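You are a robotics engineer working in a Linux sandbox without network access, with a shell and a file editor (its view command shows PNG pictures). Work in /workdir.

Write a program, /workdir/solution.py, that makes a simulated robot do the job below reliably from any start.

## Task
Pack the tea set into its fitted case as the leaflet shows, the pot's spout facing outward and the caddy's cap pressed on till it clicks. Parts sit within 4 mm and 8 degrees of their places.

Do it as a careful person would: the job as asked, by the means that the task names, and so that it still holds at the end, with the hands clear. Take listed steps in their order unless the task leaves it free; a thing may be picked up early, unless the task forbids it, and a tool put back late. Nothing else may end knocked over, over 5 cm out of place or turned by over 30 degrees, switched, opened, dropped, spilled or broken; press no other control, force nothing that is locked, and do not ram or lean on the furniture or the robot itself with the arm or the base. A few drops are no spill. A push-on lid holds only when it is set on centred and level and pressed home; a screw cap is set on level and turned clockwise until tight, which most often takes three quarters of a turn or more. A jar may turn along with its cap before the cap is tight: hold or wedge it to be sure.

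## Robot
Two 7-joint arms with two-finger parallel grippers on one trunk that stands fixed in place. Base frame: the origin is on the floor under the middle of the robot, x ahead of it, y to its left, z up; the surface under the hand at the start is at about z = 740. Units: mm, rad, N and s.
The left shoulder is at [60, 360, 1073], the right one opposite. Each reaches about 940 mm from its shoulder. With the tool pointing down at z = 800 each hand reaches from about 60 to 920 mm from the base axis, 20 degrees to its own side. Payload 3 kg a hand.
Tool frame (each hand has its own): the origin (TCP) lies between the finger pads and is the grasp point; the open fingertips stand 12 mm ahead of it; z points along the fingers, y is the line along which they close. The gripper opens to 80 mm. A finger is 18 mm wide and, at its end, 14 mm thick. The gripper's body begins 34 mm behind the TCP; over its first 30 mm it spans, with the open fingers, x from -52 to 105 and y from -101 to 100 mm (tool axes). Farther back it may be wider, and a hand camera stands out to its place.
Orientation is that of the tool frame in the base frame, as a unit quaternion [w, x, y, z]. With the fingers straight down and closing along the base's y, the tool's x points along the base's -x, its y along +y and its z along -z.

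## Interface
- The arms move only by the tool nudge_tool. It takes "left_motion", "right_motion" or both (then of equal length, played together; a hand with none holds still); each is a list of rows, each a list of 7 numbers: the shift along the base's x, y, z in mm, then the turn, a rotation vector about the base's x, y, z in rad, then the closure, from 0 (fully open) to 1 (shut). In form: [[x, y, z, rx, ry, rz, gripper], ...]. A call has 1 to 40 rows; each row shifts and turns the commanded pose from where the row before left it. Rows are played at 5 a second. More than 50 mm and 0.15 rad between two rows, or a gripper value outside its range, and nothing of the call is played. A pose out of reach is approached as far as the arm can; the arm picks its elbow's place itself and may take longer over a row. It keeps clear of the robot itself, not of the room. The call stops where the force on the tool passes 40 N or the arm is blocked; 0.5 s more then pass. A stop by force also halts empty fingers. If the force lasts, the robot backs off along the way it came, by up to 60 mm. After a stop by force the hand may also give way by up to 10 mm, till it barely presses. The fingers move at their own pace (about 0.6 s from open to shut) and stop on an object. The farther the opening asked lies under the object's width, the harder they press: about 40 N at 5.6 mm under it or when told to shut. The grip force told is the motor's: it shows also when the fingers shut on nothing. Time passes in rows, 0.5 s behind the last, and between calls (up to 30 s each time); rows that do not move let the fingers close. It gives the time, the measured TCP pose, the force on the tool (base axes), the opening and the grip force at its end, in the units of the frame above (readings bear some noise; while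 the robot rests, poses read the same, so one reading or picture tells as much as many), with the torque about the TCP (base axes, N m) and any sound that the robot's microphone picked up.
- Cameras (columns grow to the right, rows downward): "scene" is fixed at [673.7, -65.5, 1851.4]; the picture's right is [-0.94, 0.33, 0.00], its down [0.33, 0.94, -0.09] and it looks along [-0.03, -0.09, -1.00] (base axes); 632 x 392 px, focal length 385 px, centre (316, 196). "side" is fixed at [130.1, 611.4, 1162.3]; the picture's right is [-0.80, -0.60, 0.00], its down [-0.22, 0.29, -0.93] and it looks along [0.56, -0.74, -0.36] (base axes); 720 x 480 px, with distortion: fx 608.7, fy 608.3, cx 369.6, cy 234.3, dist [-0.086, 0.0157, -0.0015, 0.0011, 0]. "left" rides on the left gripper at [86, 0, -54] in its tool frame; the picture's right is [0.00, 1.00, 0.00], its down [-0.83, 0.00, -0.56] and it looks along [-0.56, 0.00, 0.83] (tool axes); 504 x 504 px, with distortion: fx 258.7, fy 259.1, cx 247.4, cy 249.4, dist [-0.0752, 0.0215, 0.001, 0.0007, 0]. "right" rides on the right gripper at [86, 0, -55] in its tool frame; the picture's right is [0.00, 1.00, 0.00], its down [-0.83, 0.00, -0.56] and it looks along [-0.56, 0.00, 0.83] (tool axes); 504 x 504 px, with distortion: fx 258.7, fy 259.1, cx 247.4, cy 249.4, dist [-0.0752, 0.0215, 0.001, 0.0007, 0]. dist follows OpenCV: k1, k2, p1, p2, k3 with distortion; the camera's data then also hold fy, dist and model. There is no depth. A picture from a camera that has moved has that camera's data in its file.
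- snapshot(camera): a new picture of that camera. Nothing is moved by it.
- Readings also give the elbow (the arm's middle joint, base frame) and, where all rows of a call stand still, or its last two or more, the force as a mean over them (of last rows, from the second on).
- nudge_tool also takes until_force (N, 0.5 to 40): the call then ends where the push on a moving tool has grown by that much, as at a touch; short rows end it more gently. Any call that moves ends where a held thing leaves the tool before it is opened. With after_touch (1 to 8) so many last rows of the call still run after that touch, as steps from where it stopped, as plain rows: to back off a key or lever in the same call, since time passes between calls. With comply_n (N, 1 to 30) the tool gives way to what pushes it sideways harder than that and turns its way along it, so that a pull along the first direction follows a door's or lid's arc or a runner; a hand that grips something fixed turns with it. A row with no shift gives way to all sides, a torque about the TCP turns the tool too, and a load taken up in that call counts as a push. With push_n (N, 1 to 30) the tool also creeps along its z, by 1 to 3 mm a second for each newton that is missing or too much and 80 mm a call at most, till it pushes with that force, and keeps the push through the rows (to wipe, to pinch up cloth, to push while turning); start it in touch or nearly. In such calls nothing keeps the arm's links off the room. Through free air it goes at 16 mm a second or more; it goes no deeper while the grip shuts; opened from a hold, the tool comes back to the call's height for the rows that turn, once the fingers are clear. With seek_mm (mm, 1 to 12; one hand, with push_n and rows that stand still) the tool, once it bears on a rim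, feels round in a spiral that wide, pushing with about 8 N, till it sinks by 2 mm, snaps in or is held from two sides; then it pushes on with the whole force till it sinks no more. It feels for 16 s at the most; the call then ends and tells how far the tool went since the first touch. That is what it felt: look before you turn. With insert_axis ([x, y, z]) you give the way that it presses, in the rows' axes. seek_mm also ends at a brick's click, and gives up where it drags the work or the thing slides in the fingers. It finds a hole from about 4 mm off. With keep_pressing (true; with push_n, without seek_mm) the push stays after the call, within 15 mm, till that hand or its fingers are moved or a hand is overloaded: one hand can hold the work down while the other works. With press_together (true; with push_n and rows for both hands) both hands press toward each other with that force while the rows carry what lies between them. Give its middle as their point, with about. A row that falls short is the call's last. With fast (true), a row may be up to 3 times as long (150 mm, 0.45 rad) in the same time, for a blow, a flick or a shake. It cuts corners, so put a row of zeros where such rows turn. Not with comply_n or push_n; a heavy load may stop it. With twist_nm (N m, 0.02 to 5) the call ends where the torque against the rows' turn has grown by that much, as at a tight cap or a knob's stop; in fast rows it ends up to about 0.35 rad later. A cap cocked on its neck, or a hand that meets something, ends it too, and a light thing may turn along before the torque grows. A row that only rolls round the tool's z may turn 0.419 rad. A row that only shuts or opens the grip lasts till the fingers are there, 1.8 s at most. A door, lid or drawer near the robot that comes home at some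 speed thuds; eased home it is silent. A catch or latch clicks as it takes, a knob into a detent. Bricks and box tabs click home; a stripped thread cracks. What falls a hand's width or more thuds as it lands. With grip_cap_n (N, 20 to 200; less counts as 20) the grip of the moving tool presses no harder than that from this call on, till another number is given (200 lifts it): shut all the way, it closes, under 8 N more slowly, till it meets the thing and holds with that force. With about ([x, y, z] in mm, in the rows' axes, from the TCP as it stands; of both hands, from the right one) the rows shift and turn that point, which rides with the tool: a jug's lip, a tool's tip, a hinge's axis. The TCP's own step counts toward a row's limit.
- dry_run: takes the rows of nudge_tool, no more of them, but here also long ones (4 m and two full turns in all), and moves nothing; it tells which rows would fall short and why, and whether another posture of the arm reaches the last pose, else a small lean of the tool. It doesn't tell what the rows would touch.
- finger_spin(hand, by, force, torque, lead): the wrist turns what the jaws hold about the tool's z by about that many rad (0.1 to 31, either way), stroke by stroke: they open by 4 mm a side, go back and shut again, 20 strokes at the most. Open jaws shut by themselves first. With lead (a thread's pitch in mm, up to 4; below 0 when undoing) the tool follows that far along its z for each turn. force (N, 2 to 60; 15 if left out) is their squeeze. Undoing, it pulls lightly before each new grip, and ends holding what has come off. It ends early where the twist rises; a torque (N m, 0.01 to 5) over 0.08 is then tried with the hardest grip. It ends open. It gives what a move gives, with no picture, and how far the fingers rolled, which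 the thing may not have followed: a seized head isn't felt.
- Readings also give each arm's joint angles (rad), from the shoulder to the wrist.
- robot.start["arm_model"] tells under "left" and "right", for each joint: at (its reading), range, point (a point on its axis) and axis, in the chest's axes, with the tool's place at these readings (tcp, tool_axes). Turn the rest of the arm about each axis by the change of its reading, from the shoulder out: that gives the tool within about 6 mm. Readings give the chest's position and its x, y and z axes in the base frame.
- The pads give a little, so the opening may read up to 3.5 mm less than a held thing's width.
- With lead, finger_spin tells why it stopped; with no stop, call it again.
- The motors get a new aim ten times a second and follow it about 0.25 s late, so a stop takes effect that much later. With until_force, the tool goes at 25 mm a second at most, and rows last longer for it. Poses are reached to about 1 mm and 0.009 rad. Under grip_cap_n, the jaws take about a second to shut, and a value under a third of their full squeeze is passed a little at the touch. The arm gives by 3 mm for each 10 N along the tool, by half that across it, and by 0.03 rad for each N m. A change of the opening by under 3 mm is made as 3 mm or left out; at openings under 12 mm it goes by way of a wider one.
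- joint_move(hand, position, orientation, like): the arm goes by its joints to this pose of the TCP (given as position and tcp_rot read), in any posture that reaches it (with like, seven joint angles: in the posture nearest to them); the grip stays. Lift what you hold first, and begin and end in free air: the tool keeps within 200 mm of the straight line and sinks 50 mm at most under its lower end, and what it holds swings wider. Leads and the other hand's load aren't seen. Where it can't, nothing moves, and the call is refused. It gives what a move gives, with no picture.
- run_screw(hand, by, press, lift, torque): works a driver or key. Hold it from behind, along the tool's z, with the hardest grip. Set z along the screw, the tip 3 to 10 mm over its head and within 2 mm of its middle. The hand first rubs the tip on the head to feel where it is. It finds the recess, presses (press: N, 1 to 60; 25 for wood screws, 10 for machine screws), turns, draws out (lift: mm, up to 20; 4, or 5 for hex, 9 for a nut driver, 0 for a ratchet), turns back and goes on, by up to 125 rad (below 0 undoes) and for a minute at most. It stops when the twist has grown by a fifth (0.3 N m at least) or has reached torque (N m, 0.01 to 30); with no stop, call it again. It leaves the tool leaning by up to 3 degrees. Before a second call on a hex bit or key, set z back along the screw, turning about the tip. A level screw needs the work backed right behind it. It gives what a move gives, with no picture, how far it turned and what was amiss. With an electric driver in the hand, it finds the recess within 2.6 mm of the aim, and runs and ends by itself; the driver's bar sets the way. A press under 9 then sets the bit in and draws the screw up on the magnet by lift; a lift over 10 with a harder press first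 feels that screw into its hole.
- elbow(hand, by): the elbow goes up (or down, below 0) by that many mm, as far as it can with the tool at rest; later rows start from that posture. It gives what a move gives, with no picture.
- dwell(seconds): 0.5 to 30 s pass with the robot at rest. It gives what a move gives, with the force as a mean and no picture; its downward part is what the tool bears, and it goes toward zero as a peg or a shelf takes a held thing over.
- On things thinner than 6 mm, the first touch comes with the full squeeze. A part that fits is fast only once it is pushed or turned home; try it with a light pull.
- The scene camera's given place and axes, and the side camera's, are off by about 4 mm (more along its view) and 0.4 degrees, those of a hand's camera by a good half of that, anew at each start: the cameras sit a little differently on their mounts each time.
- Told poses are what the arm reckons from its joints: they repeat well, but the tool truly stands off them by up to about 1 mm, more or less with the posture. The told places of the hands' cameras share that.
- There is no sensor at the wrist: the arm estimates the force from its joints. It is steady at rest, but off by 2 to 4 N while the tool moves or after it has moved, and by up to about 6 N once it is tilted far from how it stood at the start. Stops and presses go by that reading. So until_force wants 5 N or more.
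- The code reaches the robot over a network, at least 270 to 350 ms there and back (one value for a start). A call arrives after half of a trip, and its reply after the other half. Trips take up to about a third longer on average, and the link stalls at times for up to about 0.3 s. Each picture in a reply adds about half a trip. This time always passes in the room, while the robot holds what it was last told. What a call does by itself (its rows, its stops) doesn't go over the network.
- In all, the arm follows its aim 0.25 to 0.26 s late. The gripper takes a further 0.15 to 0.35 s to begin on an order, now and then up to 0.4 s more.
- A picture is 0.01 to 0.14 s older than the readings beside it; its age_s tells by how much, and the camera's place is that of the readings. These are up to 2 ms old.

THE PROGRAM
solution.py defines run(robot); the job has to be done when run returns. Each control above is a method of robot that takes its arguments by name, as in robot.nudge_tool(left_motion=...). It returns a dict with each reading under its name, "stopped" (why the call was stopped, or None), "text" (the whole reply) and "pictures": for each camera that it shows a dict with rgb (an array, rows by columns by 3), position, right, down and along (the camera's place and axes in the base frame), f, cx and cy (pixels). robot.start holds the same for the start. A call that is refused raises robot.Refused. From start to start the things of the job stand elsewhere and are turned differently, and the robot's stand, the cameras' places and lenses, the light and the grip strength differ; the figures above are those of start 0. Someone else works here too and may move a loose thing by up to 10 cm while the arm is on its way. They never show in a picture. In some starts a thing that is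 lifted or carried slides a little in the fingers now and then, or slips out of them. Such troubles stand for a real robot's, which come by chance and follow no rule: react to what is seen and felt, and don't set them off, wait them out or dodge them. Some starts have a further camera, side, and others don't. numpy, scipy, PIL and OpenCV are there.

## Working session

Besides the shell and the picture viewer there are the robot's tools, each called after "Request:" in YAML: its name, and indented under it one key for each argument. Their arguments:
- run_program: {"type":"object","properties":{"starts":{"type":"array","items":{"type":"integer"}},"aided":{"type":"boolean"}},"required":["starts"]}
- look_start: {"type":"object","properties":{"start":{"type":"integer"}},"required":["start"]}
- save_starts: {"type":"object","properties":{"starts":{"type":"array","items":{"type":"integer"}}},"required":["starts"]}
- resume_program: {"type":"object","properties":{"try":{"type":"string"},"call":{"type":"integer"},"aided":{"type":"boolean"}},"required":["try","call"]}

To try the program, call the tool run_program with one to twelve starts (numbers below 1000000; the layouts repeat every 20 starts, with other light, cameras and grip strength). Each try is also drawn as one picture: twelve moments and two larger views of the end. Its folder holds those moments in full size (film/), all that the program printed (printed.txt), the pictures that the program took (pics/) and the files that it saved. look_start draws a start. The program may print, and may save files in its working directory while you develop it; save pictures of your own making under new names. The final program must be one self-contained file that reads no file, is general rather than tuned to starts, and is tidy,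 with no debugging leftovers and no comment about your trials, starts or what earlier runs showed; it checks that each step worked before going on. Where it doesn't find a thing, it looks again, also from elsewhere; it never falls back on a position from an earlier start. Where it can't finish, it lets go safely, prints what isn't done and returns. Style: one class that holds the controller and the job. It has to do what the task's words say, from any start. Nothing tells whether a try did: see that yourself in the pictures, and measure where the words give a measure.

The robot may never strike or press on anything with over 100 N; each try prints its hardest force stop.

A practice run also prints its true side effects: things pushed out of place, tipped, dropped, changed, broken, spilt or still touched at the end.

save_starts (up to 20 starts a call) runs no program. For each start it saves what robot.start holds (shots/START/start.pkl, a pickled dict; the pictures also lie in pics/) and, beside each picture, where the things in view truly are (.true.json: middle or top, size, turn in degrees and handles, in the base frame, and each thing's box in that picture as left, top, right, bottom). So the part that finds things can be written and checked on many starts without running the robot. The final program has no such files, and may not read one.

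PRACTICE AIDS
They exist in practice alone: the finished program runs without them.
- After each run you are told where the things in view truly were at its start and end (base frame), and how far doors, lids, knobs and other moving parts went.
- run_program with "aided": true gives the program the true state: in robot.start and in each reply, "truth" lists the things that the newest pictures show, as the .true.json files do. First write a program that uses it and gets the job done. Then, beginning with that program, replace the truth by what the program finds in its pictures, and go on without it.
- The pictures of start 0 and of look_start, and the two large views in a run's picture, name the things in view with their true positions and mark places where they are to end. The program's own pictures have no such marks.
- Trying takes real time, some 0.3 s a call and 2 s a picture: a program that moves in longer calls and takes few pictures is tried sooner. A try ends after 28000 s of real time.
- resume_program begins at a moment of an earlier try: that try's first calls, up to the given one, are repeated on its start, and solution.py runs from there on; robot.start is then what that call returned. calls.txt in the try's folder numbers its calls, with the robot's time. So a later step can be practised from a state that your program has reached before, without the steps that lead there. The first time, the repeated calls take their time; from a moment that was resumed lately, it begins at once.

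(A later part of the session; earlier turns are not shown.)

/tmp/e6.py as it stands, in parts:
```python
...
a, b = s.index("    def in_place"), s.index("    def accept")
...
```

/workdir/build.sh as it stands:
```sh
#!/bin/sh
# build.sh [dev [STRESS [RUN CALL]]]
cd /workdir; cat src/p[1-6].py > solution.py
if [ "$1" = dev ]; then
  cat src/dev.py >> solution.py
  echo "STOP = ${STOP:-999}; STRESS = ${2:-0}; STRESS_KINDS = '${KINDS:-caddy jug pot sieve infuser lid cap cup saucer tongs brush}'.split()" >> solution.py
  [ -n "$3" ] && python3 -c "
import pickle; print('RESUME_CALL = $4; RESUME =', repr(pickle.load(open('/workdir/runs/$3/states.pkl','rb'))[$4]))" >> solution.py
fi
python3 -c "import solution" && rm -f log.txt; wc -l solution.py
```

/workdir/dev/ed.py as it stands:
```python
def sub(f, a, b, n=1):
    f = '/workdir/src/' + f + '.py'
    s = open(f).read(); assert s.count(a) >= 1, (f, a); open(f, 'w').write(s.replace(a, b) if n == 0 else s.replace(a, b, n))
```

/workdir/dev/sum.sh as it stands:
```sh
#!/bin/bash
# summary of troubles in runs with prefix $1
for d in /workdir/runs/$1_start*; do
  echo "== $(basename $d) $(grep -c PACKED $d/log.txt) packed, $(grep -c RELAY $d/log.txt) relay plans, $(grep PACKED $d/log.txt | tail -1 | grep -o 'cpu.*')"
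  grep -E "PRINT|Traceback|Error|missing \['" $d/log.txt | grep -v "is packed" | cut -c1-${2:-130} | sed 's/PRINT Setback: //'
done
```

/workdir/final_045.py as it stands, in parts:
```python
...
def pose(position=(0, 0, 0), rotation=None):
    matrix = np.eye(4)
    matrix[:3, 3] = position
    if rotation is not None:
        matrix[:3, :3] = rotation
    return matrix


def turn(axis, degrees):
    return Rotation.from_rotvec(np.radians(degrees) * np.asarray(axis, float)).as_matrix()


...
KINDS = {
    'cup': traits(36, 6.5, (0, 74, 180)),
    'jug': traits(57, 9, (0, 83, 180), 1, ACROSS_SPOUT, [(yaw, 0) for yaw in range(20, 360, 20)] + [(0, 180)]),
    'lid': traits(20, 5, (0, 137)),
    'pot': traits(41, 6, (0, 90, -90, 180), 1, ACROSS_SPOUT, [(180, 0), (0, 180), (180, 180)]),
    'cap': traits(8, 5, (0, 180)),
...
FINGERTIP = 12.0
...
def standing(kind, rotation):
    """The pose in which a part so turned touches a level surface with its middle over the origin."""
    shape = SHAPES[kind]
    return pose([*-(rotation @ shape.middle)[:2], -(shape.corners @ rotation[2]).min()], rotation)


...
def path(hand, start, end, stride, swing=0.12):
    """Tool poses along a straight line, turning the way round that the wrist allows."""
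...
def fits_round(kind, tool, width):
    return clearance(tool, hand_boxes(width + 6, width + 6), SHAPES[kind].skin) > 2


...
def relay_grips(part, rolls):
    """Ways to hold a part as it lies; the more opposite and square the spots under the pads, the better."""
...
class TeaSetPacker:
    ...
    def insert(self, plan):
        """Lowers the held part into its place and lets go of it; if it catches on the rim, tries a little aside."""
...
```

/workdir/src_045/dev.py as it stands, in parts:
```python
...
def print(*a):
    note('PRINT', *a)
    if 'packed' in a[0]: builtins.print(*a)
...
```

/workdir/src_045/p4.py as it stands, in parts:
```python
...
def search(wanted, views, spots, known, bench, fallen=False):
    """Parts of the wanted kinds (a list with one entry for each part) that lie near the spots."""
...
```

Request:
resume_program:
  try: "045_start221"
  call: 777

```text
start 221: the program ran to its end; ended at 1511 s after 0 calls; force stops 1, the hardest at 50 N; side effects: ts sieve is still touched; picture: runs/047_start221/film.png
truly, at the start (base frame, mm): small clay pot middle [660.0, 295.0, 775.0], turned -82.0 degrees; steel infuser middle [692.0, 448.0, 768.0], turned -95.0 degrees; clay pot lid middle [578.0, 250.0, 761.0], turned -90.0 degrees; pale green serving jug middle [665.0, -155.0, 778.0], turned -90.0 degrees; bamboo sieve middle [580.0, -364.0, 760.0], turned 3.0 degrees; blue tea caddy middle [662.0, -349.0, 779.0], turned 147.0 degrees; pale green tasting cup middle [575.0, 340.0, 767.0], turned -90.0 degrees; pale green tasting cup middle [610.0, 421.0, 767.0], turned -176.0 degrees; pale green tasting cup middle [580.0, -155.0, 767.0], turned -90.0 degrees; pale green tasting cup middle [585.0, -240.0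, 767.0], turned -90.0 degrees; square bamboo saucer middle [495.0, 255.0, 753.0], turned -96.0 degrees; square bamboo saucer middle [490.0, 340.0, 753.0], turned -92.0 degrees; square bamboo saucer middle [497.0, 449.0, 753.0], turned -166.0 degrees; square bamboo saucer middle [495.0, -155.0, 753.0], turned -84.0 degrees; bamboo tongs middle [367.0, -333.0, 747.0], turned -107.0 degrees; bamboo pot brush middle [472.0, -280.0, 756.0], turned -90.0 degrees
truly, at the end (base frame, mm): small clay pot middle [625.0, 125.0, 785.0], turned -89.0 degrees; steel infuser middle [625.0, 125.0, 800.0], turned -97.0 degrees; clay pot lid middle [625.0, 125.0, 824.0], turned -94.0 degrees; pale green serving jug middle [625.0, 22.0, 788.0], turned -90.0 degrees; bamboo sieve middle [718.0, 39.0, 758.0], turned -119.0 degrees; blue tea caddy middle [625.0, -49.0, 789.0], turned 148.0 degrees; pale green tasting cup middle [554.0, 153.0, 777.0], turned -80.0 degrees; pale green tasting cup middle [555.0, 153.0, 787.0], turned 170.0 degrees; pale green tasting cup middle [554.0, 87.0, 777.0], turned -91.0 degrees; pale green tasting cup middle [554.0, 88.0, 787.0], turned -88.0 degrees; square bamboo saucer middle [553.0, -18.0, 787.0], turned 0.0 degrees; square bamboo saucer middle [553.0, -19.0, 771.0], turned -90.0 degrees; square bamboo saucer middle [553.0, -18.0, 763.0], turned -180.0 degrees; square bamboo saucer middle [553.0, -18.0, 779.0], turned 180.0 degrees; bamboo tongs middle [498.0, 118.0, 782.0], turned -90.0 degrees; bamboo pot brush middle [497.0, -20.0, 782.0], turned -91.0 degrees
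time_s: 1511.0
left_position: [721.1, 39.5, 783.7]
left_tcp_rot: [0.001, -0.04, 0.999, 0.004]
left_wrist_force: [-1.6, 0.2, 8.2]
left_mean force: [-1.6, 0.28, 8.25]
left_torque: [0.05, -0.05, -0.08]
left_finger_gap: 0.0
left_gripper_force: 19.8
left_joint angles: [0.469, 0.963, -0.023, 1.339, 0.014, 0.843, 0.529]
left_elbow: [333.9, 223.0, 1185.9]
left joints allow a turn about the tool's z of: [4.538, -1.745]
stops so far: 1, the hardest at 50 N
```

```bash
cd /workdir; cp final_045.py solution.py
```

```text
(no output)
```

```bash
cd /workdir; cat > /tmp/e2.py <<'EOF'
import sys; sys.path.insert(0, 'dev')
from ed import sub
sub('p6', '''            return plan.cost + 1.5 * sum(np.sum(tool[:3, :3] * miss[:3, :3]) > 2.96
                                         for tool, miss in product((plan.pick, plan.place), self.misses))
''', '''            return plan.cost + 1.5 * sum(np.sum(tool[:3, :3] * miss[:3, :3]) > 2.96
                                         for tool, miss in product((plan.pick, plan.place), self.misses)) ** 2
''')
sub('p5', '''            if 5 < width < 71 and skew < 0.5 and slope < 1 and fits_round(kind, tool, width):
                shaky = skew > 0.25 or slope > 0.5
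''', '''            if 5 < width < 71 and skew < 0.5 and slope < 1 and fits_round(kind, tool, width):
                shaky = skew > 0.25 or slope > min((FINGERTIP - points[:, 2].min()) / 20, 0.5)
''')
EOF
python3 /tmp/e2.py
cat > /tmp/t1.py <<'EOF'
import sys; sys.path.insert(0,'/workdir/dev')
import rl
from rl import *
old = {}; exec(''.join(open(f'/workdir/src_045/p{i}.py').read() for i in range(1, 6)), old)
for kind in KINDS:
    for tilt in KINDS[kind].rests:
        part = Record(kind=kind, frame=pose((500, 0, 749)) @ standing(kind, turn(X, tilt)))
        a = np.array([g.cost for g in old['relay_grips'](part, [0])]); b = np.array([g.cost for g in relay_grips(part, [0])])
        print(kind, tilt, len(a), (a < 15).sum(), (b < 15).sum(), 'best %.1f %.1f' % (a.min(initial=99), b.min(initial=99)))
EOF
python3 /tmp/t1.py
```

```text
cup 0 4624 3904 3904 best 1.0 1.0
cup 74 2526 1832 1828 best 0.0 0.0
cup 180 4728 3489 3400 best 1.1 1.1
jug 0 3568 3150 3150 best 0.3 0.3
jug 83 2102 1546 1546 best 0.3 0.3
jug 180 4068 3698 3698 best 0.5 0.5
lid 0 2800 2192 1920 best 0.0 0.0
lid 137 3976 1478 1478 best 0.0 0.0
pot 0 2074 1597 1597 best 0.0 0.0
pot 90 1977 1408 1408 best 1.2 1.2
pot -90 1977 1408 1408 best 1.2 1.2
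pot 180 2922 2336 2336 best 0.0 0.0
cap 0 4296 3848 3760 best 0.0 0.0
cap 180 4280 3912 3912 best 0.0 0.0
caddy 0 4088 3944 3944 best 0.0 0.0
caddy 90 2924 2122 2122 best 0.0 0.0
caddy 180 3992 3864 3864 best 0.0 0.0
saucer 0 836 416 260 best 0.0 0.0
saucer 180 780 432 284 best 0.0 0.0
sieve 0 4768 4480 4400 best 0.0 0.0
sieve 180 2608 1768 1680 best 0.1 0.1
brush 0 515 341 337 best 0.0 0.0
infuser 0 5080 3896 3896 best 0.4 0.4
infuser 82 3558 2412 2408 best 0.3 0.3
infuser 180 4920 3464 3464 best 0.7 0.7
tongs 0 282 270 270 best 0.1 0.1
```

```bash
cd /workdir; ./build.sh dev 0.1
```

```text
2031 solution.py
```

Request:
run_program:
  starts: [180,182,183,185,186,188,192,195,196,198]
  aided: true

```text
start 180: the program ran to its end; ended at 1232 s after 665 calls; force stops 0; side effects: none; picture: runs/048_start180/film.png
truly, at the start (base frame, mm): small clay pot middle [778.0, 90.0, 775.0], turned 31.0 degrees; steel infuser middle [762.0, 208.0, 768.0], turned -157.0 degrees; clay pot lid middle [678.0, 50.0, 761.0], turned -90.0 degrees; pale green serving jug middle [765.0, -355.0, 778.0], turned -90.0 degrees; bamboo sieve middle [685.0, -525.0, 760.0], turned -90.0 degrees; blue tea caddy middle [770.0, -558.0, 779.0], turned 150.0 degrees; pale green tasting cup middle [675.0, 140.0, 767.0], turned -90.0 degrees; pale green tasting cup middle [685.0, 225.0, 767.0], turned -90.0 degrees; pale green tasting cup middle [680.0, -355.0, 767.0], turned -90.0 degrees; pale green tasting cup middle [685.0, -440.0, 767.0], turned -90.0 degrees; square bamboo saucer middle [595.0, 55.0, 753.0], turned -96.0 degrees; square bamboo saucer middle [590.0, 140.0, 753.0], turned -92.0 degrees; square bamboo saucer middle [568.0, 231.0, 753.0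], turned -17.0 degrees; square bamboo saucer middle [595.0, -355.0, 753.0], turned -84.0 degrees; bamboo tongs middle [615.0, -481.0, 756.0], turned -90.0 degrees; bamboo pot brush middle [572.0, -480.0, 756.0], turned -90.0 degrees
truly, at the end (base frame, mm): small clay pot middle [725.0, -75.0, 785.0], turned -90.0 degrees; steel infuser middle [725.0, -74.0, 800.0], turned -157.0 degrees; clay pot lid middle [725.0, -73.0, 824.0], turned -90.0 degrees; pale green serving jug middle [725.0, -178.0, 788.0], turned -91.0 degrees; bamboo sieve middle [724.0, -177.0, 815.0], turned -91.0 degrees; blue tea caddy middle [725.0, -250.0, 789.0], turned 160.0 degrees; pale green tasting cup middle [654.0, -114.0, 787.0], turned -114.0 degrees; pale green tasting cup middle [654.0, -49.0, 787.0], turned -93.0 degrees; pale green tasting cup middle [654.0, -114.0, 777.0], turned -77.0 degrees; pale green tasting cup middle [654.0, -48.0, 777.0], turned -87.0 degrees; square bamboo saucer middle [653.0, -218.0, 763.0], turned 180.0 degrees; square bamboo saucer middle [653.0, -218.0, 779.0], turned 180.0 degrees; square bamboo saucer middle [653.0, -218.0, 787.0], turned -90.0 degrees; square bamboo saucer middle [653.0, -218.0, 771.0], turned -180.0 degrees; bamboo tongs middle [599.0, -82.0, 782.0], turned -91.0 degrees; bamboo pot brush middle [597.0, -220.0, 782.0], turned -89.0 degrees
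The tea set is packed.

start 182: the program ran to its end; ended at 1190 s after 621 calls; force stops 0; side effects: none; picture: runs/048_start182/film.png
truly, at the start (base frame, mm): small clay pot middle [660.0, 245.0, 775.0], turned -82.0 degrees; steel infuser middle [709.0, 369.0, 768.0], turned -139.0 degrees; clay pot lid middle [578.0, 200.0, 761.0], turned -90.0 degrees; pale green serving jug middle [683.0, -223.0, 778.0], turned 92.0 degrees; bamboo sieve middle [585.0, -375.0, 760.0], turned -90.0 degrees; blue tea caddy middle [671.0, -412.0, 779.0], turned -108.0 degrees; pale green tasting cup middle [575.0, 290.0, 767.0], turned -90.0 degrees; pale green tasting cup middle [583.0, 393.0, 767.0], turned 119.0 degrees; pale green tasting cup middle [580.0, -205.0, 767.0], turned -90.0 degrees; pale green tasting cup middle [585.0, -290.0, 767.0], turned -90.0 degrees; square bamboo saucer middle [495.0, 205.0, 753.0], turned -96.0 degrees; square bamboo saucer middle [490.0, 290.0, 753.0], turned -92.0 degrees; square bamboo saucer middle [378.0, 400.0, 744.0], turned 3.0 degrees; square bamboo saucer middle [495.0, -205.0, 753.0], turned -84.0 degrees; bamboo tongs middle [371.0, -355.0, 747.0], turned -79.0 degrees; bamboo pot brush middle [472.0, -330.0, 756.0], turned -90.0 degrees
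truly, at the end (base frame, mm): small clay pot middle [625.0, 76.0, 785.0], turned -91.0 degrees; steel infuser middle [625.0, 77.0, 800.0], turned -141.0 degrees; clay pot lid middle [625.0, 77.0, 824.0], turned -91.0 degrees; pale green serving jug middle [625.0, -28.0, 788.0], turned -90.0 degrees; bamboo sieve middle [625.0, -27.0, 815.0], turned -84.0 degrees; blue tea caddy middle [625.0, -101.0, 789.0], turned -93.0 degrees; pale green tasting cup middle [553.0, 101.0, 777.0], turned -103.0 degrees; pale green tasting cup middle [553.0, 101.0, 787.0], turned 108.0 degrees; pale green tasting cup middle [555.0, 36.0, 777.0], turned -83.0 degrees; pale green tasting cup middle [554.0, 35.0, 787.0], turned -93.0 degrees; square bamboo saucer middle [553.0, -69.0, 771.0], turned 0.0 degrees; square bamboo saucer middle [555.0, -68.0, 779.0], turned -180.0 degrees; square bamboo saucer middle [554.0, -68.0, 787.0], turned 1.0 degrees; square bamboo saucer middle [553.0, -67.0, 763.0], turned -180.0 degrees; bamboo tongs middle [497.0, 67.0, 782.0], turned -91.0 degrees; bamboo pot brush middle [498.0, -70.0, 782.0], turned -89.0 degrees
The tea set is packed.

start 183: the program ran to its end; ended at 1355 s after 704 calls; force stops 0; side effects: none; picture: runs/048_start183/film.png
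truly, at the start (base frame, mm): small clay pot middle [660.0, 195.0, 775.0], turned -82.0 degrees; steel infuser middle [670.0, 325.0, 768.0], turned -90.0 degrees; clay pot lid middle [578.0, 150.0, 761.0], turned -90.0 degrees; pale green serving jug middle [665.0, -255.0, 778.0], turned -90.0 degrees; bamboo sieve middle [652.0, -446.0, 760.0], turned -92.0 degrees; blue tea caddy middle [468.0, -379.0, 779.0], turned -103.0 degrees; pale green tasting cup middle [575.0, 240.0, 767.0], turned -90.0 degrees; pale green tasting cup middle [612.0, 339.0, 767.0], turned 92.0 degrees; pale green tasting cup middle [580.0, -255.0, 767.0], turned -90.0 degrees; pale green tasting cup middle [585.0, -340.0, 767.0], turned -90.0 degrees; square bamboo saucer middle [495.0, 155.0, 753.0], turned -96.0 degrees; square bamboo saucer middle [490.0, 240.0, 753.0], turned -92.0 degrees; square bamboo saucer middle [341.0, 346.0, 744.0], turned 78.0 degrees; square bamboo saucer middle [495.0, -255.0, 753.0], turned -84.0 degrees; bamboo tongs middle [520.0, -527.0, 747.0], turned -15.0 degrees; bamboo pot brush middle [531.0, -380.0, 756.0], turned -93.0 degrees
truly, at the end (base frame, mm): small clay pot middle [625.0, 24.0, 785.0], turned -90.0 degrees; steel infuser middle [626.0, 24.0, 800.0], turned -98.0 degrees; clay pot lid middle [626.0, 24.0, 824.0], turned -88.0 degrees; pale green serving jug middle [625.0, -78.0, 788.0], turned -90.0 degrees; bamboo sieve middle [625.0, -77.0, 815.0], turned -85.0 degrees; blue tea caddy middle [625.0, -150.0, 789.0], turned -91.0 degrees; pale green tasting cup middle [554.0, 51.0, 777.0], turned -91.0 degrees; pale green tasting cup middle [554.0, 51.0, 787.0], turned 85.0 degrees; pale green tasting cup middle [554.0, -13.0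, 777.0], turned -86.0 degrees; pale green tasting cup middle [554.0, -13.0, 787.0], turned -76.0 degrees; square bamboo saucer middle [555.0, -118.0, 779.0], turned -180.0 degrees; square bamboo saucer middle [554.0, -118.0, 771.0], turned 0.0 degrees; square bamboo saucer middle [553.0, -117.0, 763.0], turned 90.0 degrees; square bamboo saucer middle [555.0, -118.0, 787.0], turned 179.0 degrees; bamboo tongs middle [497.0, 18.0, 782.0], turned -90.0 degrees; bamboo pot brush middle [497.0, -120.0, 782.0], turned -91.0 degrees
The tea set is packed.

start 185: the program ran to its end; ended at 1363 s after 717 calls; force stops 0; side effects: none; picture: runs/048_start185/film.png
truly, at the start (base frame, mm): small clay pot middle [681.0, 255.0, 775.0], turned -158.0 degrees; steel infuser middle [677.0, 342.0, 768.0], turned -116.0 degrees; clay pot lid middle [578.0, 200.0, 761.0], turned -90.0 degrees; pale green serving jug middle [665.0, -205.0, 778.0], turned -90.0 degrees; bamboo sieve middle [576.0, -432.0, 756.0], turned -51.0 degrees; blue tea caddy middle [727.0, -423.0, 775.0], turned 134.0 degrees; pale green tasting cup middle [575.0, 290.0, 767.0], turned -90.0 degrees; pale green tasting cup middle [584.0, 416.0, 767.0], turned 37.0 degrees; pale green tasting cup middle [580.0, -205.0, 767.0], turned -90.0 degrees; pale green tasting cup middle [585.0, -290.0, 767.0], turned -90.0 degrees; square bamboo saucer middle [495.0, 205.0, 753.0], turned -96.0 degrees; square bamboo saucer middle [336.0, 380.0, 744.0], turned 145.0 degrees; square bamboo saucer middle [495.0, 375.0, 753.0], turned -88.0 degrees; square bamboo saucer middle [495.0, -205.0, 753.0], turned -84.0 degrees; bamboo tongs middle [515.0, -331.0, 756.0], turned -90.0 degrees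; bamboo pot brush middle [472.0, -330.0, 756.0], turned -90.0 degrees
truly, at the end (base frame, mm): small clay pot middle [626.0, 75.0, 785.0], turned -90.0 degrees; steel infuser middle [626.0, 77.0, 800.0], turned -132.0 degrees; clay pot lid middle [626.0, 76.0, 824.0], turned -93.0 degrees; pale green serving jug middle [624.0, -28.0, 788.0], turned -90.0 degrees; bamboo sieve middle [623.0, -27.0, 815.0], turned -27.0 degrees; blue tea caddy middle [626.0, -100.0, 789.0], turned 133.0 degrees; pale green tasting cup middle [554.0, 102.0, 777.0], turned -96.0 degrees; pale green tasting cup middle [553.0, 102.0, 787.0], turned 28.0 degrees; pale green tasting cup middle [554.0, 36.0, 777.0], turned -92.0 degrees; pale green tasting cup middle [554.0, 36.0, 787.0], turned -88.0 degrees; square bamboo saucer middle [554.0, -68.0, 771.0], turned 0.0 degrees; square bamboo saucer middle [553.0, -68.0, 779.0], turned 90.0 degrees; square bamboo saucer middle [554.0, -68.0, 763.0], turned -90.0 degrees; square bamboo saucer middle [554.0, -68.0, 787.0], turned 0.0 degrees; bamboo tongs middle [496.0, 68.0, 782.0], turned -89.0 degrees; bamboo pot brush middle [498.0, -70.0, 782.0], turned -89.0 degrees
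The tea set is packed.

start 186: the program ran to its end; ended at 2247 s after 1066 calls; force stops 0; side effects: none; picture: runs/048_start186/film.png
truly, at the start (base frame, mm): small clay pot middle [680.0, 178.0, 775.0], turned -25.0 degrees; steel infuser middle [743.0, 282.0, 759.0], turned -123.0 degrees; clay pot lid middle [578.0, 100.0, 761.0], turned -90.0 degrees; pale green serving jug middle [665.0, -305.0, 778.0], turned -90.0 degrees; bamboo sieve middle [606.0, -509.0, 760.0], turned -95.0 degrees; blue tea caddy middle [682.0, -510.0, 779.0], turned -161.0 degrees; pale green tasting cup middle [575.0, 190.0, 767.0], turned -90.0 degrees; pale green tasting cup middle [598.0, 355.0, 759.0], turned 169.0 degrees; pale green tasting cup middle [580.0, -305.0, 767.0], turned -90.0 degrees; pale green tasting cup middle [585.0, -390.0, 767.0], turned -90.0 degrees; square bamboo saucer middle [495.0, 105.0, 753.0], turned -96.0 degrees; square bamboo saucer middle [334.0, 291.0, 744.0], turned 57.0 degrees; square bamboo saucer middle [501.0, 290.0, 753.0], turned -6.0 degrees; square bamboo saucer middle [495.0, -305.0, 753.0], turned -84.0 degrees; bamboo tongs middle [515.0, -431.0, 756.0], turned -90.0 degrees; bamboo pot brush middle [472.0, -430.0, 756.0], turned -90.0 degrees
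truly, at the end (base frame, mm): small clay pot middle [625.0, -26.0, 785.0], turned -90.0 degrees; steel infuser middle [625.0, -26.0, 800.0], turned -137.0 degrees; clay pot lid middle [626.0, -26.0, 824.0], turned -90.0 degrees; pale green serving jug middle [625.0, -128.0, 788.0], turned -89.0 degrees; bamboo sieve middle [625.0, -127.0, 815.0], turned -93.0 degrees; blue tea caddy middle [625.0, -201.0, 789.0], turned -152.0 degrees; pale green tasting cup middle [554.0, 3.0, 777.0], turned -93.0 degrees; pale green tasting cup middle [554.0, -64.0, 787.0], turned -18.0 degrees; pale green tasting cup middle [554.0, -64.0, 777.0], turned -79.0 degrees; pale green tasting cup middle [554.0, 3.0, 787.0], turned -83.0 degrees; square bamboo saucer middle [553.0, -168.0, 763.0], turned -179.0 degrees; square bamboo saucer middle [554.0, -168.0, 787.0], turned 179.0 degrees; square bamboo saucer middle [554.0, -168.0, 779.0], turned 0.0 degrees; square bamboo saucer middle [553.0, -168.0, 771.0], turned 180.0 degrees; bamboo tongs middle [613.0, -406.0, 756.0], turned -180.0 degrees; bamboo pot brush middle [472.0, -430.0, 756.0], turned -90.0 degrees
Not packed: tongs, brush.

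start 188: the program ran to its end; ended at 1246 s after 652 calls; force stops 0; side effects: none; picture: runs/048_start188/film.png
truly, at the start (base frame, mm): small clay pot middle [750.0, 253.0, 775.0], turned 69.0 degrees; steel infuser middle [734.0, 387.0, 768.0], turned 124.0 degrees; clay pot lid middle [628.0, 200.0, 761.0], turned -90.0 degrees; pale green serving jug middle [715.0, -205.0, 778.0], turned -90.0 degrees; bamboo sieve middle [635.0, -375.0, 760.0], turned -90.0 degrees; blue tea caddy middle [740.0, -391.0, 779.0], turned -69.0 degrees; pale green tasting cup middle [625.0, 290.0, 767.0], turned -90.0 degrees; pale green tasting cup middle [635.0, 375.0, 767.0], turned -90.0 degrees; pale green tasting cup middle [630.0, -205.0, 767.0], turned -90.0 degrees; pale green tasting cup middle [635.0, -290.0, 767.0], turned -90.0 degrees; square bamboo saucer middle [545.0, 205.0, 753.0], turned -96.0 degrees; square bamboo saucer middle [540.0, 290.0, 753.0], turned -92.0 degrees; square bamboo saucer middle [511.0, 391.0, 753.0], turned -104.0 degrees; square bamboo saucer middle [545.0, -205.0, 753.0], turned -84.0 degrees; bamboo tongs middle [561.0, -451.0, 753.0], turned 94.0 degrees; bamboo pot brush middle [522.0, -330.0, 756.0], turned -90.0 degrees
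truly, at the end (base frame, mm): small clay pot middle [676.0, 75.0, 785.0], turned -90.0 degrees; steel infuser middle [675.0, 75.0, 800.0], turned 128.0 degrees; clay pot lid middle [675.0, 75.0, 824.0], turned -91.0 degrees; pale green serving jug middle [675.0, -28.0, 788.0], turned -90.0 degrees; bamboo sieve middle [675.0, -28.0, 815.0], turned -90.0 degrees; blue tea caddy middle [674.0, -100.0, 789.0], turned -63.0 degrees; pale green tasting cup middle [605.0, 103.0, 777.0], turned -96.0 degrees; pale green tasting cup middle [604.0, 103.0, 787.0], turned -104.0 degrees; pale green tasting cup middle [603.0, 37.0, 777.0], turned -84.0 degrees; pale green tasting cup middle [603.0, 36.0, 787.0], turned -82.0 degrees; square bamboo saucer middle [604.0, -69.0, 779.0], turned 0.0 degrees; square bamboo saucer middle [604.0, -68.0, 771.0], turned -90.0 degrees; square bamboo saucer middle [604.0, -68.0, 763.0], turned -90.0 degrees; square bamboo saucer middle [604.0, -68.0, 787.0], turned -180.0 degrees; bamboo tongs middle [545.0, 68.0, 782.0], turned -89.0 degrees; bamboo pot brush middle [546.0, -69.0, 782.0], turned -90.0 degrees
The tea set is packed.

start 192: the program ran to its end; ended at 1662 s after 863 calls; force stops 0; side effects: none; picture: runs/048_start192/film.png
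truly, at the start (base frame, mm): small clay pot middle [728.0, 126.0, 775.0], turned 69.0 degrees; steel infuser middle [739.0, 230.0, 768.0], turned 50.0 degrees; clay pot lid middle [628.0, 100.0, 761.0], turned -90.0 degrees; pale green serving jug middle [715.0, -305.0, 778.0], turned -90.0 degrees; bamboo sieve middle [660.0, -501.0, 760.0], turned 16.0 degrees; blue tea caddy middle [740.0, -450.0, 779.0], turned 176.0 degrees; pale green tasting cup middle [625.0, 190.0, 767.0], turned -90.0 degrees; pale green tasting cup middle [635.0, 275.0, 767.0], turned -90.0 degrees; pale green tasting cup middle [630.0, -305.0, 767.0], turned -90.0 degrees; pale green tasting cup middle [594.0, -408.0, 767.0], turned 157.0 degrees; square bamboo saucer middle [545.0, 105.0, 753.0], turned -96.0 degrees; square bamboo saucer middle [540.0, 190.0, 753.0], turned -92.0 degrees; square bamboo saucer middle [506.0, 312.0, 753.0], turned 152.0 degrees; square bamboo saucer middle [545.0, -305.0, 753.0], turned -84.0 degrees; bamboo tongs middle [401.0, -482.0, 747.0], turned 116.0 degrees; bamboo pot brush middle [522.0, -430.0, 756.0], turned -90.0 degrees
truly, at the end (base frame, mm): small clay pot middle [676.0, -24.0, 785.0], turned -91.0 degrees; steel infuser middle [677.0, -24.0, 800.0], turned 44.0 degrees; clay pot lid middle [678.0, -24.0, 824.0], turned -91.0 degrees; pale green serving jug middle [675.0, -128.0, 788.0], turned -90.0 degrees; bamboo sieve middle [676.0, -128.0, 815.0], turned 49.0 degrees; blue tea caddy middle [675.0, -201.0, 789.0], turned 176.0 degrees; pale green tasting cup middle [605.0, 1.0, 777.0], turned -100.0 degrees; pale green tasting cup middle [605.0, 1.0, 787.0], turned -99.0 degrees; pale green tasting cup middle [604.0, -64.0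, 777.0], turned -85.0 degrees; pale green tasting cup middle [604.0, -64.0, 787.0], turned 161.0 degrees; square bamboo saucer middle [603.0, -168.0, 787.0], turned -180.0 degrees; square bamboo saucer middle [603.0, -168.0, 779.0], turned 180.0 degrees; square bamboo saucer middle [604.0, -168.0, 771.0], turned -180.0 degrees; square bamboo saucer middle [604.0, -167.0, 763.0], turned -179.0 degrees; bamboo tongs middle [547.0, -32.0, 782.0], turned -90.0 degrees; bamboo pot brush middle [547.0, -170.0, 782.0], turned -90.0 degrees
The tea set is packed.

start 195: the program ran to its end; ended at 1234 s after 650 calls; force stops 0; side effects: none; picture: runs/048_start195/film.png
truly, at the start (base frame, mm): small clay pot middle [760.0, 195.0, 775.0], turned -82.0 degrees; steel infuser middle [755.0, 363.0, 768.0], turned 33.0 degrees; clay pot lid middle [678.0, 150.0, 761.0], turned -90.0 degrees; pale green serving jug middle [765.0, -255.0, 778.0], turned -90.0 degrees; bamboo sieve middle [693.0, -467.0, 760.0], turned 6.0 degrees; blue tea caddy middle [779.0, -460.0, 779.0], turned -57.0 degrees; pale green tasting cup middle [675.0, 240.0, 767.0], turned -90.0 degrees; pale green tasting cup middle [749.0, 291.0, 767.0], turned -6.0 degrees; pale green tasting cup middle [680.0, -255.0, 767.0], turned -90.0 degrees; pale green tasting cup middle [627.0, -354.0, 767.0], turned 72.0 degrees; square bamboo saucer middle [595.0, 155.0, 753.0], turned -96.0 degrees; square bamboo saucer middle [590.0, 240.0, 753.0], turned -92.0 degrees; square bamboo saucer middle [595.0, 325.0, 753.0], turned -88.0 degrees; square bamboo saucer middle [595.0, -255.0, 753.0], turned -84.0 degrees; bamboo tongs middle [546.0, -468.0, 756.0], turned -3.0 degrees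; bamboo pot brush middle [572.0, -380.0, 756.0], turned -90.0 degrees
truly, at the end (base frame, mm): small clay pot middle [725.0, 26.0, 785.0], turned -89.0 degrees; steel infuser middle [725.0, 25.0, 800.0], turned 27.0 degrees; clay pot lid middle [725.0, 26.0, 824.0], turned -88.0 degrees; pale green serving jug middle [725.0, -78.0, 788.0], turned -93.0 degrees; bamboo sieve middle [725.0, -78.0, 815.0], turned 23.0 degrees; blue tea caddy middle [725.0, -150.0, 789.0], turned -59.0 degrees; pale green tasting cup middle [654.0, 52.0, 777.0], turned -79.0 degrees; pale green tasting cup middle [653.0, 52.0, 787.0], turned -8.0 degrees; pale green tasting cup middle [654.0, -13.0, 777.0], turned -95.0 degrees; pale green tasting cup middle [654.0, -14.0, 787.0], turned 76.0 degrees; square bamboo saucer middle [654.0, -118.0, 771.0], turned 180.0 degrees; square bamboo saucer middle [653.0, -118.0, 787.0], turned -90.0 degrees; square bamboo saucer middle [653.0, -117.0, 779.0], turned -90.0 degrees; square bamboo saucer middle [654.0, -118.0, 763.0], turned -179.0 degrees; bamboo tongs middle [597.0, 19.0, 782.0], turned -90.0 degrees; bamboo pot brush middle [596.0, -120.0, 782.0], turned -90.0 degrees
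The tea set is packed.

start 196: the program ran to its end; ended at 1349 s after 710 calls; force stops 0; side effects: none; picture: runs/048_start196/film.png
truly, at the start (base frame, mm): small clay pot middle [743.0, 283.0, 775.0], turned -42.0 degrees; steel infuser middle [720.0, 375.0, 768.0], turned -90.0 degrees; clay pot lid middle [628.0, 200.0, 761.0], turned -90.0 degrees; pale green serving jug middle [715.0, -205.0, 778.0], turned -90.0 degrees; bamboo sieve middle [628.0, -388.0, 760.0], turned 135.0 degrees; blue tea caddy middle [715.0, -359.0, 779.0], turned 124.0 degrees; pale green tasting cup middle [625.0, 290.0, 767.0], turned -90.0 degrees; pale green tasting cup middle [646.0, 410.0, 767.0], turned -59.0 degrees; pale green tasting cup middle [630.0, -205.0, 767.0], turned -90.0 degrees; pale green tasting cup middle [635.0, -290.0, 767.0], turned -90.0 degrees; square bamboo saucer middle [545.0, 205.0, 753.0], turned -96.0 degrees; square bamboo saucer middle [540.0, 290.0, 753.0], turned -92.0 degrees; square bamboo saucer middle [538.0, 409.0, 753.0], turned 121.0 degrees; square bamboo saucer middle [545.0, -205.0, 753.0], turned -84.0 degrees; bamboo tongs middle [565.0, -331.0, 756.0], turned -90.0 degrees; bamboo pot brush middle [522.0, -330.0, 756.0], turned -90.0 degrees
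truly, at the end (base frame, mm): small clay pot middle [676.0, 74.0, 785.0], turned -90.0 degrees; steel infuser middle [676.0, 74.0, 800.0], turned -93.0 degrees; clay pot lid middle [676.0, 74.0, 824.0], turned -90.0 degrees; pale green serving jug middle [674.0, -28.0, 788.0], turned -90.0 degrees; bamboo sieve middle [674.0, -27.0, 815.0], turned 146.0 degrees; blue tea caddy middle [675.0, -99.0, 789.0], turned 123.0 degrees; pale green tasting cup middle [604.0, 102.0, 777.0], turned -90.0 degrees; pale green tasting cup middle [604.0, 102.0, 787.0], turned -63.0 degrees; pale green tasting cup middle [605.0, 37.0, 777.0], turned -90.0 degrees; pale green tasting cup middle [605.0, 37.0, 787.0], turned -75.0 degrees; square bamboo saucer middle [605.0, -68.0, 779.0], turned 1.0 degrees; square bamboo saucer middle [603.0, -68.0, 787.0], turned -90.0 degrees; square bamboo saucer middle [604.0, -68.0, 771.0], turned 179.0 degrees; square bamboo saucer middle [604.0, -68.0, 763.0], turned -180.0 degrees; bamboo tongs middle [547.0, 68.0, 782.0], turned -90.0 degrees; bamboo pot brush middle [547.0, -69.0, 782.0], turned -91.0 degrees
The tea set is packed.

start 198: the program ran to its end; ended at 1190 s after 624 calls; force stops 0; side effects: none; picture: runs/048_start198/film.png
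truly, at the start (base frame, mm): small clay pot middle [764.0, 259.0, 775.0], turned -92.0 degrees; steel infuser middle [762.0, 405.0, 759.0], turned -178.0 degrees; clay pot lid middle [678.0, 150.0, 761.0], turned -90.0 degrees; pale green serving jug middle [765.0, -255.0, 778.0], turned -90.0 degrees; bamboo sieve middle [677.0, -447.0, 760.0], turned 2.0 degrees; blue tea caddy middle [782.0, -395.0, 779.0], turned -87.0 degrees; pale green tasting cup middle [675.0, 240.0, 767.0], turned -90.0 degrees; pale green tasting cup middle [693.0, 341.0, 767.0], turned 175.0 degrees; pale green tasting cup middle [680.0, -255.0, 767.0], turned -90.0 degrees; pale green tasting cup middle [697.0, -335.0, 767.0], turned 72.0 degrees; square bamboo saucer middle [595.0, 155.0, 753.0], turned -96.0 degrees; square bamboo saucer middle [590.0, 240.0, 753.0], turned -92.0 degrees; square bamboo saucer middle [429.0, 338.0, 744.0], turned 156.0 degrees; square bamboo saucer middle [595.0, -255.0, 753.0], turned -84.0 degrees; bamboo tongs middle [615.0, -381.0, 756.0], turned -90.0 degrees; bamboo pot brush middle [572.0, -380.0, 756.0], turned -90.0 degrees
truly, at the end (base frame, mm): small clay pot middle [724.0, 25.0, 785.0], turned -90.0 degrees; steel infuser middle [724.0, 25.0, 800.0], turned 163.0 degrees; clay pot lid middle [724.0, 25.0, 824.0], turned -91.0 degrees; pale green serving jug middle [726.0, -79.0, 788.0], turned -90.0 degrees; bamboo sieve middle [726.0, -78.0, 815.0], turned 14.0 degrees; blue tea caddy middle [725.0, -150.0, 789.0], turned -74.0 degrees; pale green tasting cup middle [654.0, 52.0, 777.0], turned -90.0 degrees; pale green tasting cup middle [654.0, 52.0, 787.0], turned 180.0 degrees; pale green tasting cup middle [654.0, -14.0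, 777.0], turned -93.0 degrees; pale green tasting cup middle [654.0, -14.0, 787.0], turned 68.0 degrees; square bamboo saucer middle [653.0, -118.0, 771.0], turned 180.0 degrees; square bamboo saucer middle [653.0, -118.0, 787.0], turned -90.0 degrees; square bamboo saucer middle [654.0, -118.0, 779.0], turned 180.0 degrees; square bamboo saucer middle [654.0, -117.0, 763.0], turned -180.0 degrees; bamboo tongs middle [595.0, 18.0, 782.0], turned -89.0 degrees; bamboo pot brush middle [596.0, -119.0, 782.0], turned -90.0 degrees
The tea set is packed.
```

```bash
cd /workdir; cp final_045.py solution.py; dev/sum.sh 048
```

```text
== 048_start180 17 packed, 0 relay plans, cpu 105
 676.7 the cup slipped out of the fingers.
 772.7 the cup is not where it was.
 925.2 the saucer slipped out of the fingers.
== 048_start182 17 packed, 0 relay plans, cpu 97
 894.8 the saucer was not gripped.
== 048_start183 17 packed, 5 relay plans, cpu 165
 670.0 the cup is not where it was.
1213.2 the brush has slid too far to be put in.
== 048_start185 17 packed, 4 relay plans, cpu 118
 143.0 the caddy is not where it was.
 950.2 the saucer slipped out of the fingers.
== 048_start186 15 packed, 27 relay plans, cpu 116
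1066.0 the saucer slipped out of the fingers.
1242.5 the tongs slipped out of the fingers.
1292.9 the tongs slipped out of the fingers.
1714.8 the tongs could not be reached round.
1748.5 the tongs is not where it was.
1908.3 the tongs slipped out of the fingers.
2246.5 PRINT Not packed: tongs, brush.
== 048_start188 17 packed, 1 relay plans, cpu 122
 260.4 the pot is not where it was.
1034.8 the tongs is not where it was.
== 048_start192 19 packed, 5 relay plans, cpu 255
 204.9 the jug slipped out of the fingers.
 699.3 PRINT The jug has turned under the sieve.
 982.6 the cup slipped out of the fingers.
1086.6 the cup slipped out of the fingers.
1183.8 the cup slipped out of the fingers.
1440.0 the saucer slipped out of the fingers.
== 048_start195 17 packed, 2 relay plans, cpu 113
 695.0 the cup slipped out of the fingers.
== 048_start196 17 packed, 2 relay plans, cpu 133
 157.2 the caddy slipped out of the fingers.
 520.2 the cap is not where it was.
 668.0 the cup slipped out of the fingers.
 841.4 the cup slipped out of the fingers.
== 048_start198 17 packed, 2 relay plans, cpu 113
```

```bash
cd /workdir; awk '$1>1225 && $1<1480' runs/048_start186/log.txt | grep -v "  case\|dry \|armroom" | cut -c1-200 | head -70; grep DROP runs/048_start186/log.txt
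```

```text
1227.6   study #160 True [ 514.4 -430.5  749.4] t0.0 y-90 s0.44 e0.81 | truth d[-0.6 -0.5  0.9] t0 y-90.0
1232.8   study #161 True [ 514.7 -430.7  749.8] t0.0 y-90 s0.48 e0.88 | truth d[-0.3 -0.7  1.3] t0 y-90.0
1235.0   gap 12.6
1238.0    stop 632 right stopped in row 7 (right hand): the held thing left the tool; the commanded pose is now the measured one [510.5, -320.8, 821.5] [0.8, 0.4, -0.1] gap 0.0 []
1242.5 PRINT Setback: the tongs slipped out of the fingers.
1242.5 -- attempt at call 633 [ 21 -42 -30 151 -21  69   5] [ 23   7 -17 147   5  26 -89]
1257.8   near [ 510.1 -321.9  807.7] #165 []
1257.8 refound [('tongs', '[ 512.4 -375.5  749.2] t0.0 y-90', 0.81, '| truth d[-0.6 -0.5  0.7] t0 y-90.0')] []
1257.8 plan 15 tongs right direct c6.9 lean 0 0 tilt 0 0 w14 open 30 head 90 90 call 646
1270.9   study #167 True [ 512.3 -375.1  749.3] t0.0 y-90 s0.83 e0.85 | truth d[-0.7 -0.1  0.8] t0 y-90.0
1270.9 plan 15 tongs right direct c6.9 lean 0 0 tilt 0 0 w14 open 30 head 90 90 call 653
1278.6   study #168 True [ 512.3 -375.2  749.4] t0.0 y-90 s0.47 e0.81 | truth d[-0.7 -0.2  0.9] t0 y-90.0
1283.9   study #169 True [ 512.4 -375.6  749.7] t0.0 y-90 s0.51 e0.87 | truth d[-0.6 -0.6  1.2] t0 y-90.0
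1285.8   gap 12.9
1288.9    stop 663 right stopped in row 5 (right hand): the held thing left the tool; the commanded pose is now the measured one [510.2, -323.4, 821.6] [-0.5, 1.3, 0.0] gap 0.0 []
1292.9 PRINT Setback: the tongs slipped out of the fingers.
1292.9 -- attempt at call 664 [ 21 -42 -30 151 -21  69   5] [ 11   7  -6 147   1  26 -86]
1308.0   near [ 509.4 -323.8  809. ] #173 []
1308.0 refound [('tongs', '[ 502.9 -378.8  756.8] t92.2 y-87', 0.74, '| truth d[-0.5 -0.2  0.5] t90 y-87.0')] []
1308.0 plan 15 tongs right RELAY [ 621.5 -370.1  756.8] c29.1 lean 0 0 tilt 92 92 w15 open 31 head 93 90 call 677
1342.6   study #175 True [ 502.7 -378.9  756.6] t88.7 y-87 s0.90 e0.94 | truth d[-0.8 -0.3  0.7] t90 y-87.0
1342.6 plan 15 tongs right RELAY [ 621.5 -370.1  756.2] c28.4 lean 0 0 tilt 89 89 w15 open 31 head 93 90 call 684
1353.9   study #176 True [ 502.6 -379.1  756.6] t86.7 y-87 s0.90 e0.95 | truth d[-0.9 -0.5  1. ] t90 y-87.0
1359.1   study #177 True [ 503.1 -378.9  757. ] t90.6 y-87 s0.90 e0.96 | truth d[-0.3 -0.3  1. ] t90 y-87.0
1361.1   gap 14.1
1366.8   load #178 [ 0.2 -0.1  0.2  0.  -0.2  0.1] e0.90 gap 14.1 err [-103.7  337.3   -9.9    1.7   88.6   -1.6]
1372.3   release [ 104.8 -338.2  -13.9   -1.6  -88.8    1.3] [-2.0, 1.4, 4.9] call 697
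1377.8 -- attempt at call 700 [ 20 -42 -30 151 -21  69   5] [  1  28   1 125   0  26 -89]
1393.8   near [ 615.2 -370.7  756.6] #182 []
1393.8 refound [('tongs', '[ 607.9 -371.1  755.3] t87.3 y-90', 0.73, '| truth d[-0.6 -0.1 -0.3] t90 y-90.0')] []
1393.8 plan 15 tongs right RELAY [ 614.  -377.6  756.1] c27.9 lean 0 0 tilt 87 87 w15 open 31 head -90 0 call 713
1435.1   study #184 True [ 607.6 -371.   757.1] t92.5 y-90 s0.94 e0.97 | truth d[-0.9  0.   0.7] t90 y-90.0
1435.1 plan 15 tongs right RELAY [ 614.  -377.6  756.8] c28.4 lean 0 0 tilt 93 93 w15 open 31 head -90 -0 call 720
1446.1   study #185 True [ 607.6 -370.6  757.1] t93.0 y-90 s0.89 e0.93 | truth d[-0.9  0.4  0.7] t90 y-90.0
1451.5   study #186 True [ 607.7 -369.7  757.6] t93.6 y-90 s0.88 e0.93 | truth d[-0.9  1.3  1.1] t90 y-90.0
1453.5   gap 14.1
1461.2   load #187 [ 0.  -0.2  0.  -0.  -0.  -0.1] e0.84 gap 14.1 err [-127.4  335.5  -10.7   71.3  -71.   -67.6]
1466.5   release [ 129.2 -337.8  -14.3  -71.2   70.4   67.4] [-1.6, 0.7, 4.8] call 733
1471.8 -- attempt at call 736 [ 20 -42 -30 151 -21  69   5] [ -3  28   1 126  -1  26   0]
1063.7 DROP saucer [488.7 -32.3 837.5] row 14 of 23 case [-84.   67.3  50.5]
```

```bash
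cd /workdir; python3 - <<'EOF'
import glob, re, collections
n=0; C=collections.Counter()
for f in sorted(glob.glob('runs/0[2-4]*/log.txt')):
    L=open(f).read().splitlines()
    if not L or not L[0].strip().startswith('0.0'): continue
    n+=1; last=-99; ev=[]
    for l in L:
        if 'DROP' in l: last=float(l.split()[0])
        m=re.search(r'the (\w+) (slipped|has slid|does not sit in the f)',l)
        if m and float(l.split()[0])-last>8: ev.append(m.group(1)+('' if m.group(2)=='slipped' else '~'))
    if ev: print(f[5:-8], ev); C.update(ev)
print(n,C)
for f in sorted(glob.glob('runs/0[34]5*/printed.txt')):
    t=[l for l in open(f) if 'slip' in l]
    if t: print(f,t)
EOF
```

```text
025_start19 ['infuser', 'tongs']
025_start4 ['saucer', 'saucer', 'saucer', 'saucer', 'saucer', 'saucer', 'saucer']
028_start59 ['caddy']
040_start65 ['saucer', 'brush']
040_start68 ['brush~']
040_start72 ['saucer', 'saucer', 'saucer']
040_start73 ['infuser', 'saucer']
041_start136 ['brush~']
041_start137 ['saucer']
041_start138 ['cup']
042_start140 ['cup']
042_start144 ['saucer', 'saucer']
042_start150 ['infuser', 'saucer']
043_start164 ['saucer', 'brush~']
043_start169 ['brush']
043_start179 ['saucer']
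048_start183 ['brush~']
048_start186 ['tongs', 'tongs', 'tongs']
84 Counter({'saucer': 18, 'tongs': 4, 'brush~': 4, 'infuser': 3, 'brush': 2, 'cup': 2, 'caddy': 1})
runs/035_start105/printed.txt ['Setback: the saucer slipped out of the fingers.\n']
runs/035_start106/printed.txt ['Setback: the cup slipped out of the fingers.\n', 'Setback: the saucer slipped out of the fingers.\n']
runs/045_start211/printed.txt ['Setback: the saucer slipped out of the fingers.\n']
```

```bash
cd /workdir; python3 - <<'EOF'
import glob, re, collections, numpy as np
D=collections.defaultdict(list); T=collections.Counter(); N=collections.Counter(); R=collections.defaultdict(list)
for f in sorted(glob.glob('runs/04[0-8]*/log.txt')):
    kind=None; first=False
    for l in open(f):
        m=re.search(r'plan \d+ (\w+) \w+ (direct|RELAY)',l)
        if m: kind=m.group(1); direct=m.group(2)=='direct'
        if '  gap ' in l and 'load' not in l and 'stop' not in l: first=True
        m=re.search(r'load #\d+ \[([^\]]*)\]',l)
        if m and first:
            v=np.array(m.group(1).split(),float); first=False
            if direct: D[kind].append(v)
        m=re.search(r'tipping \[([^\]]*)\]',l)
        if m and kind in('tongs','brush'):
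            N[kind]+=1; a=np.linalg.norm(np.array(m.group(1).split(),float))
            if a>1.5: R[kind].append(round(float(a),1))
for k,v in D.items():
    v=np.array(v); big=v[(np.abs(v[:,2])>1.5)|(np.abs(v[:,0])>2)]
    print(k,len(v),'z slides',np.sort(big[:,2]).tolist(),'pitch',np.sort(v[np.abs(v[:,4])>3,4]).tolist())
print(N,dict(R))
EOF
grep -h -B8 "slid too far" runs/048_start183/log.txt runs/043_start164/log.txt | cut -c1-170
```

```text
caddy 54 z slides [2.2, 3.0] pitch []
jug 60 z slides [] pitch []
pot 54 z slides [] pitch []
sieve 65 z slides [] pitch []
infuser 52 z slides [2.8, 4.4] pitch []
lid 52 z slides [0.4, 4.6] pitch [-9.2, -3.6]
cap 52 z slides [2.4, 3.0, 4.1] pitch []
cup 208 z slides [-3.3, -2.3] pitch []
saucer 206 z slides [2.7, 6.6] pitch []
tongs 50 z slides [-4.5, -0.1, 0.1, 0.2] pitch [5.7]
brush 55 z slides [1.9] pitch []
Counter({'brush': 69, 'tongs': 50}) {'brush': [3.6, 3.7, 4.2, 4.7, 1.9, 3.6]}
1207.5   load #172 [-1.8  0.1 -0.2 -0.  -3.6  0.1] e0.75 gap 12.8 err [ -0.6  -0.9 -13.1  -3.3   0.1   0. ]
1207.5   tipping [ 0.  -3.6 -0.1]
1209.4   load #173 [-0.4  0.   0.2 -0.  -0.1 -0. ] e0.73 gap 12.8 err [ -0.8  -1.5 -15.7  -3.9   0.2   0. ]
1209.4   case #173 True [ 0.  0.  0. -0.  0. -0.]
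1211.3   load #174 [-0.1  0.   0.1 -0.  -0.   0.2] e0.75 gap 12.8 err [ -0.4   0.1 -16.6  -0.4  -0.1   0.2]
1211.3   case #174 True [-0.4  0.3  0.1 -0.   0.   0.1]
1213.2   load #175 [ 0.1 -0.1 -0.2 -0.   0.  -0.4] e0.76 gap 12.8 err [  0.    0.2 -16.5   0.1  -0.2  -0.1]
1213.2   case #175 True [ 0.2  0.  -0.1 -0.   0.  -0. ]
1213.2 PRINT Setback: the brush has slid too far to be put in.
--
1153.2   load #161 [-0.1 -0.   0.   0.  -0.1  0. ] e0.76 gap 12.7 err [  0.2  -0.8 -16.3  -0.2   0.1   0. ]
1153.2   case #161 True [-0.3  0.1  0.  -0.   0.   0. ]
1157.6   load #162 [ 1.3  0.2 -0.8  0.2 -1.   0.1] e0.70 gap 12.7 err [ -0.9   1.8 -12.   -1.6  -0.1   0.2]
1157.6   tipping [-0.2 -1.  -0. ]
1159.6   load #163 [ 0.5  0.1 -0.2  0.   0.1  0.2] e0.81 gap 12.7 err [ -0.4   1.8 -14.4  -0.5   0.3   0.4]
1159.6   case #163 True [-0.1  0.1  0.  -0.   0.  -0. ]
1161.6   load #164 [ 0.  -0.1 -0.  -0.  -0.  -0.2] e0.71 gap 12.7 err [ -0.   -0.4 -16.4   0.1   0.   -0.3]
1161.6   case #164 True [-0.   0.1 -0.  -0.   0.   0. ]
1161.6 PRINT Setback: the brush has slid too far to be put in.
```

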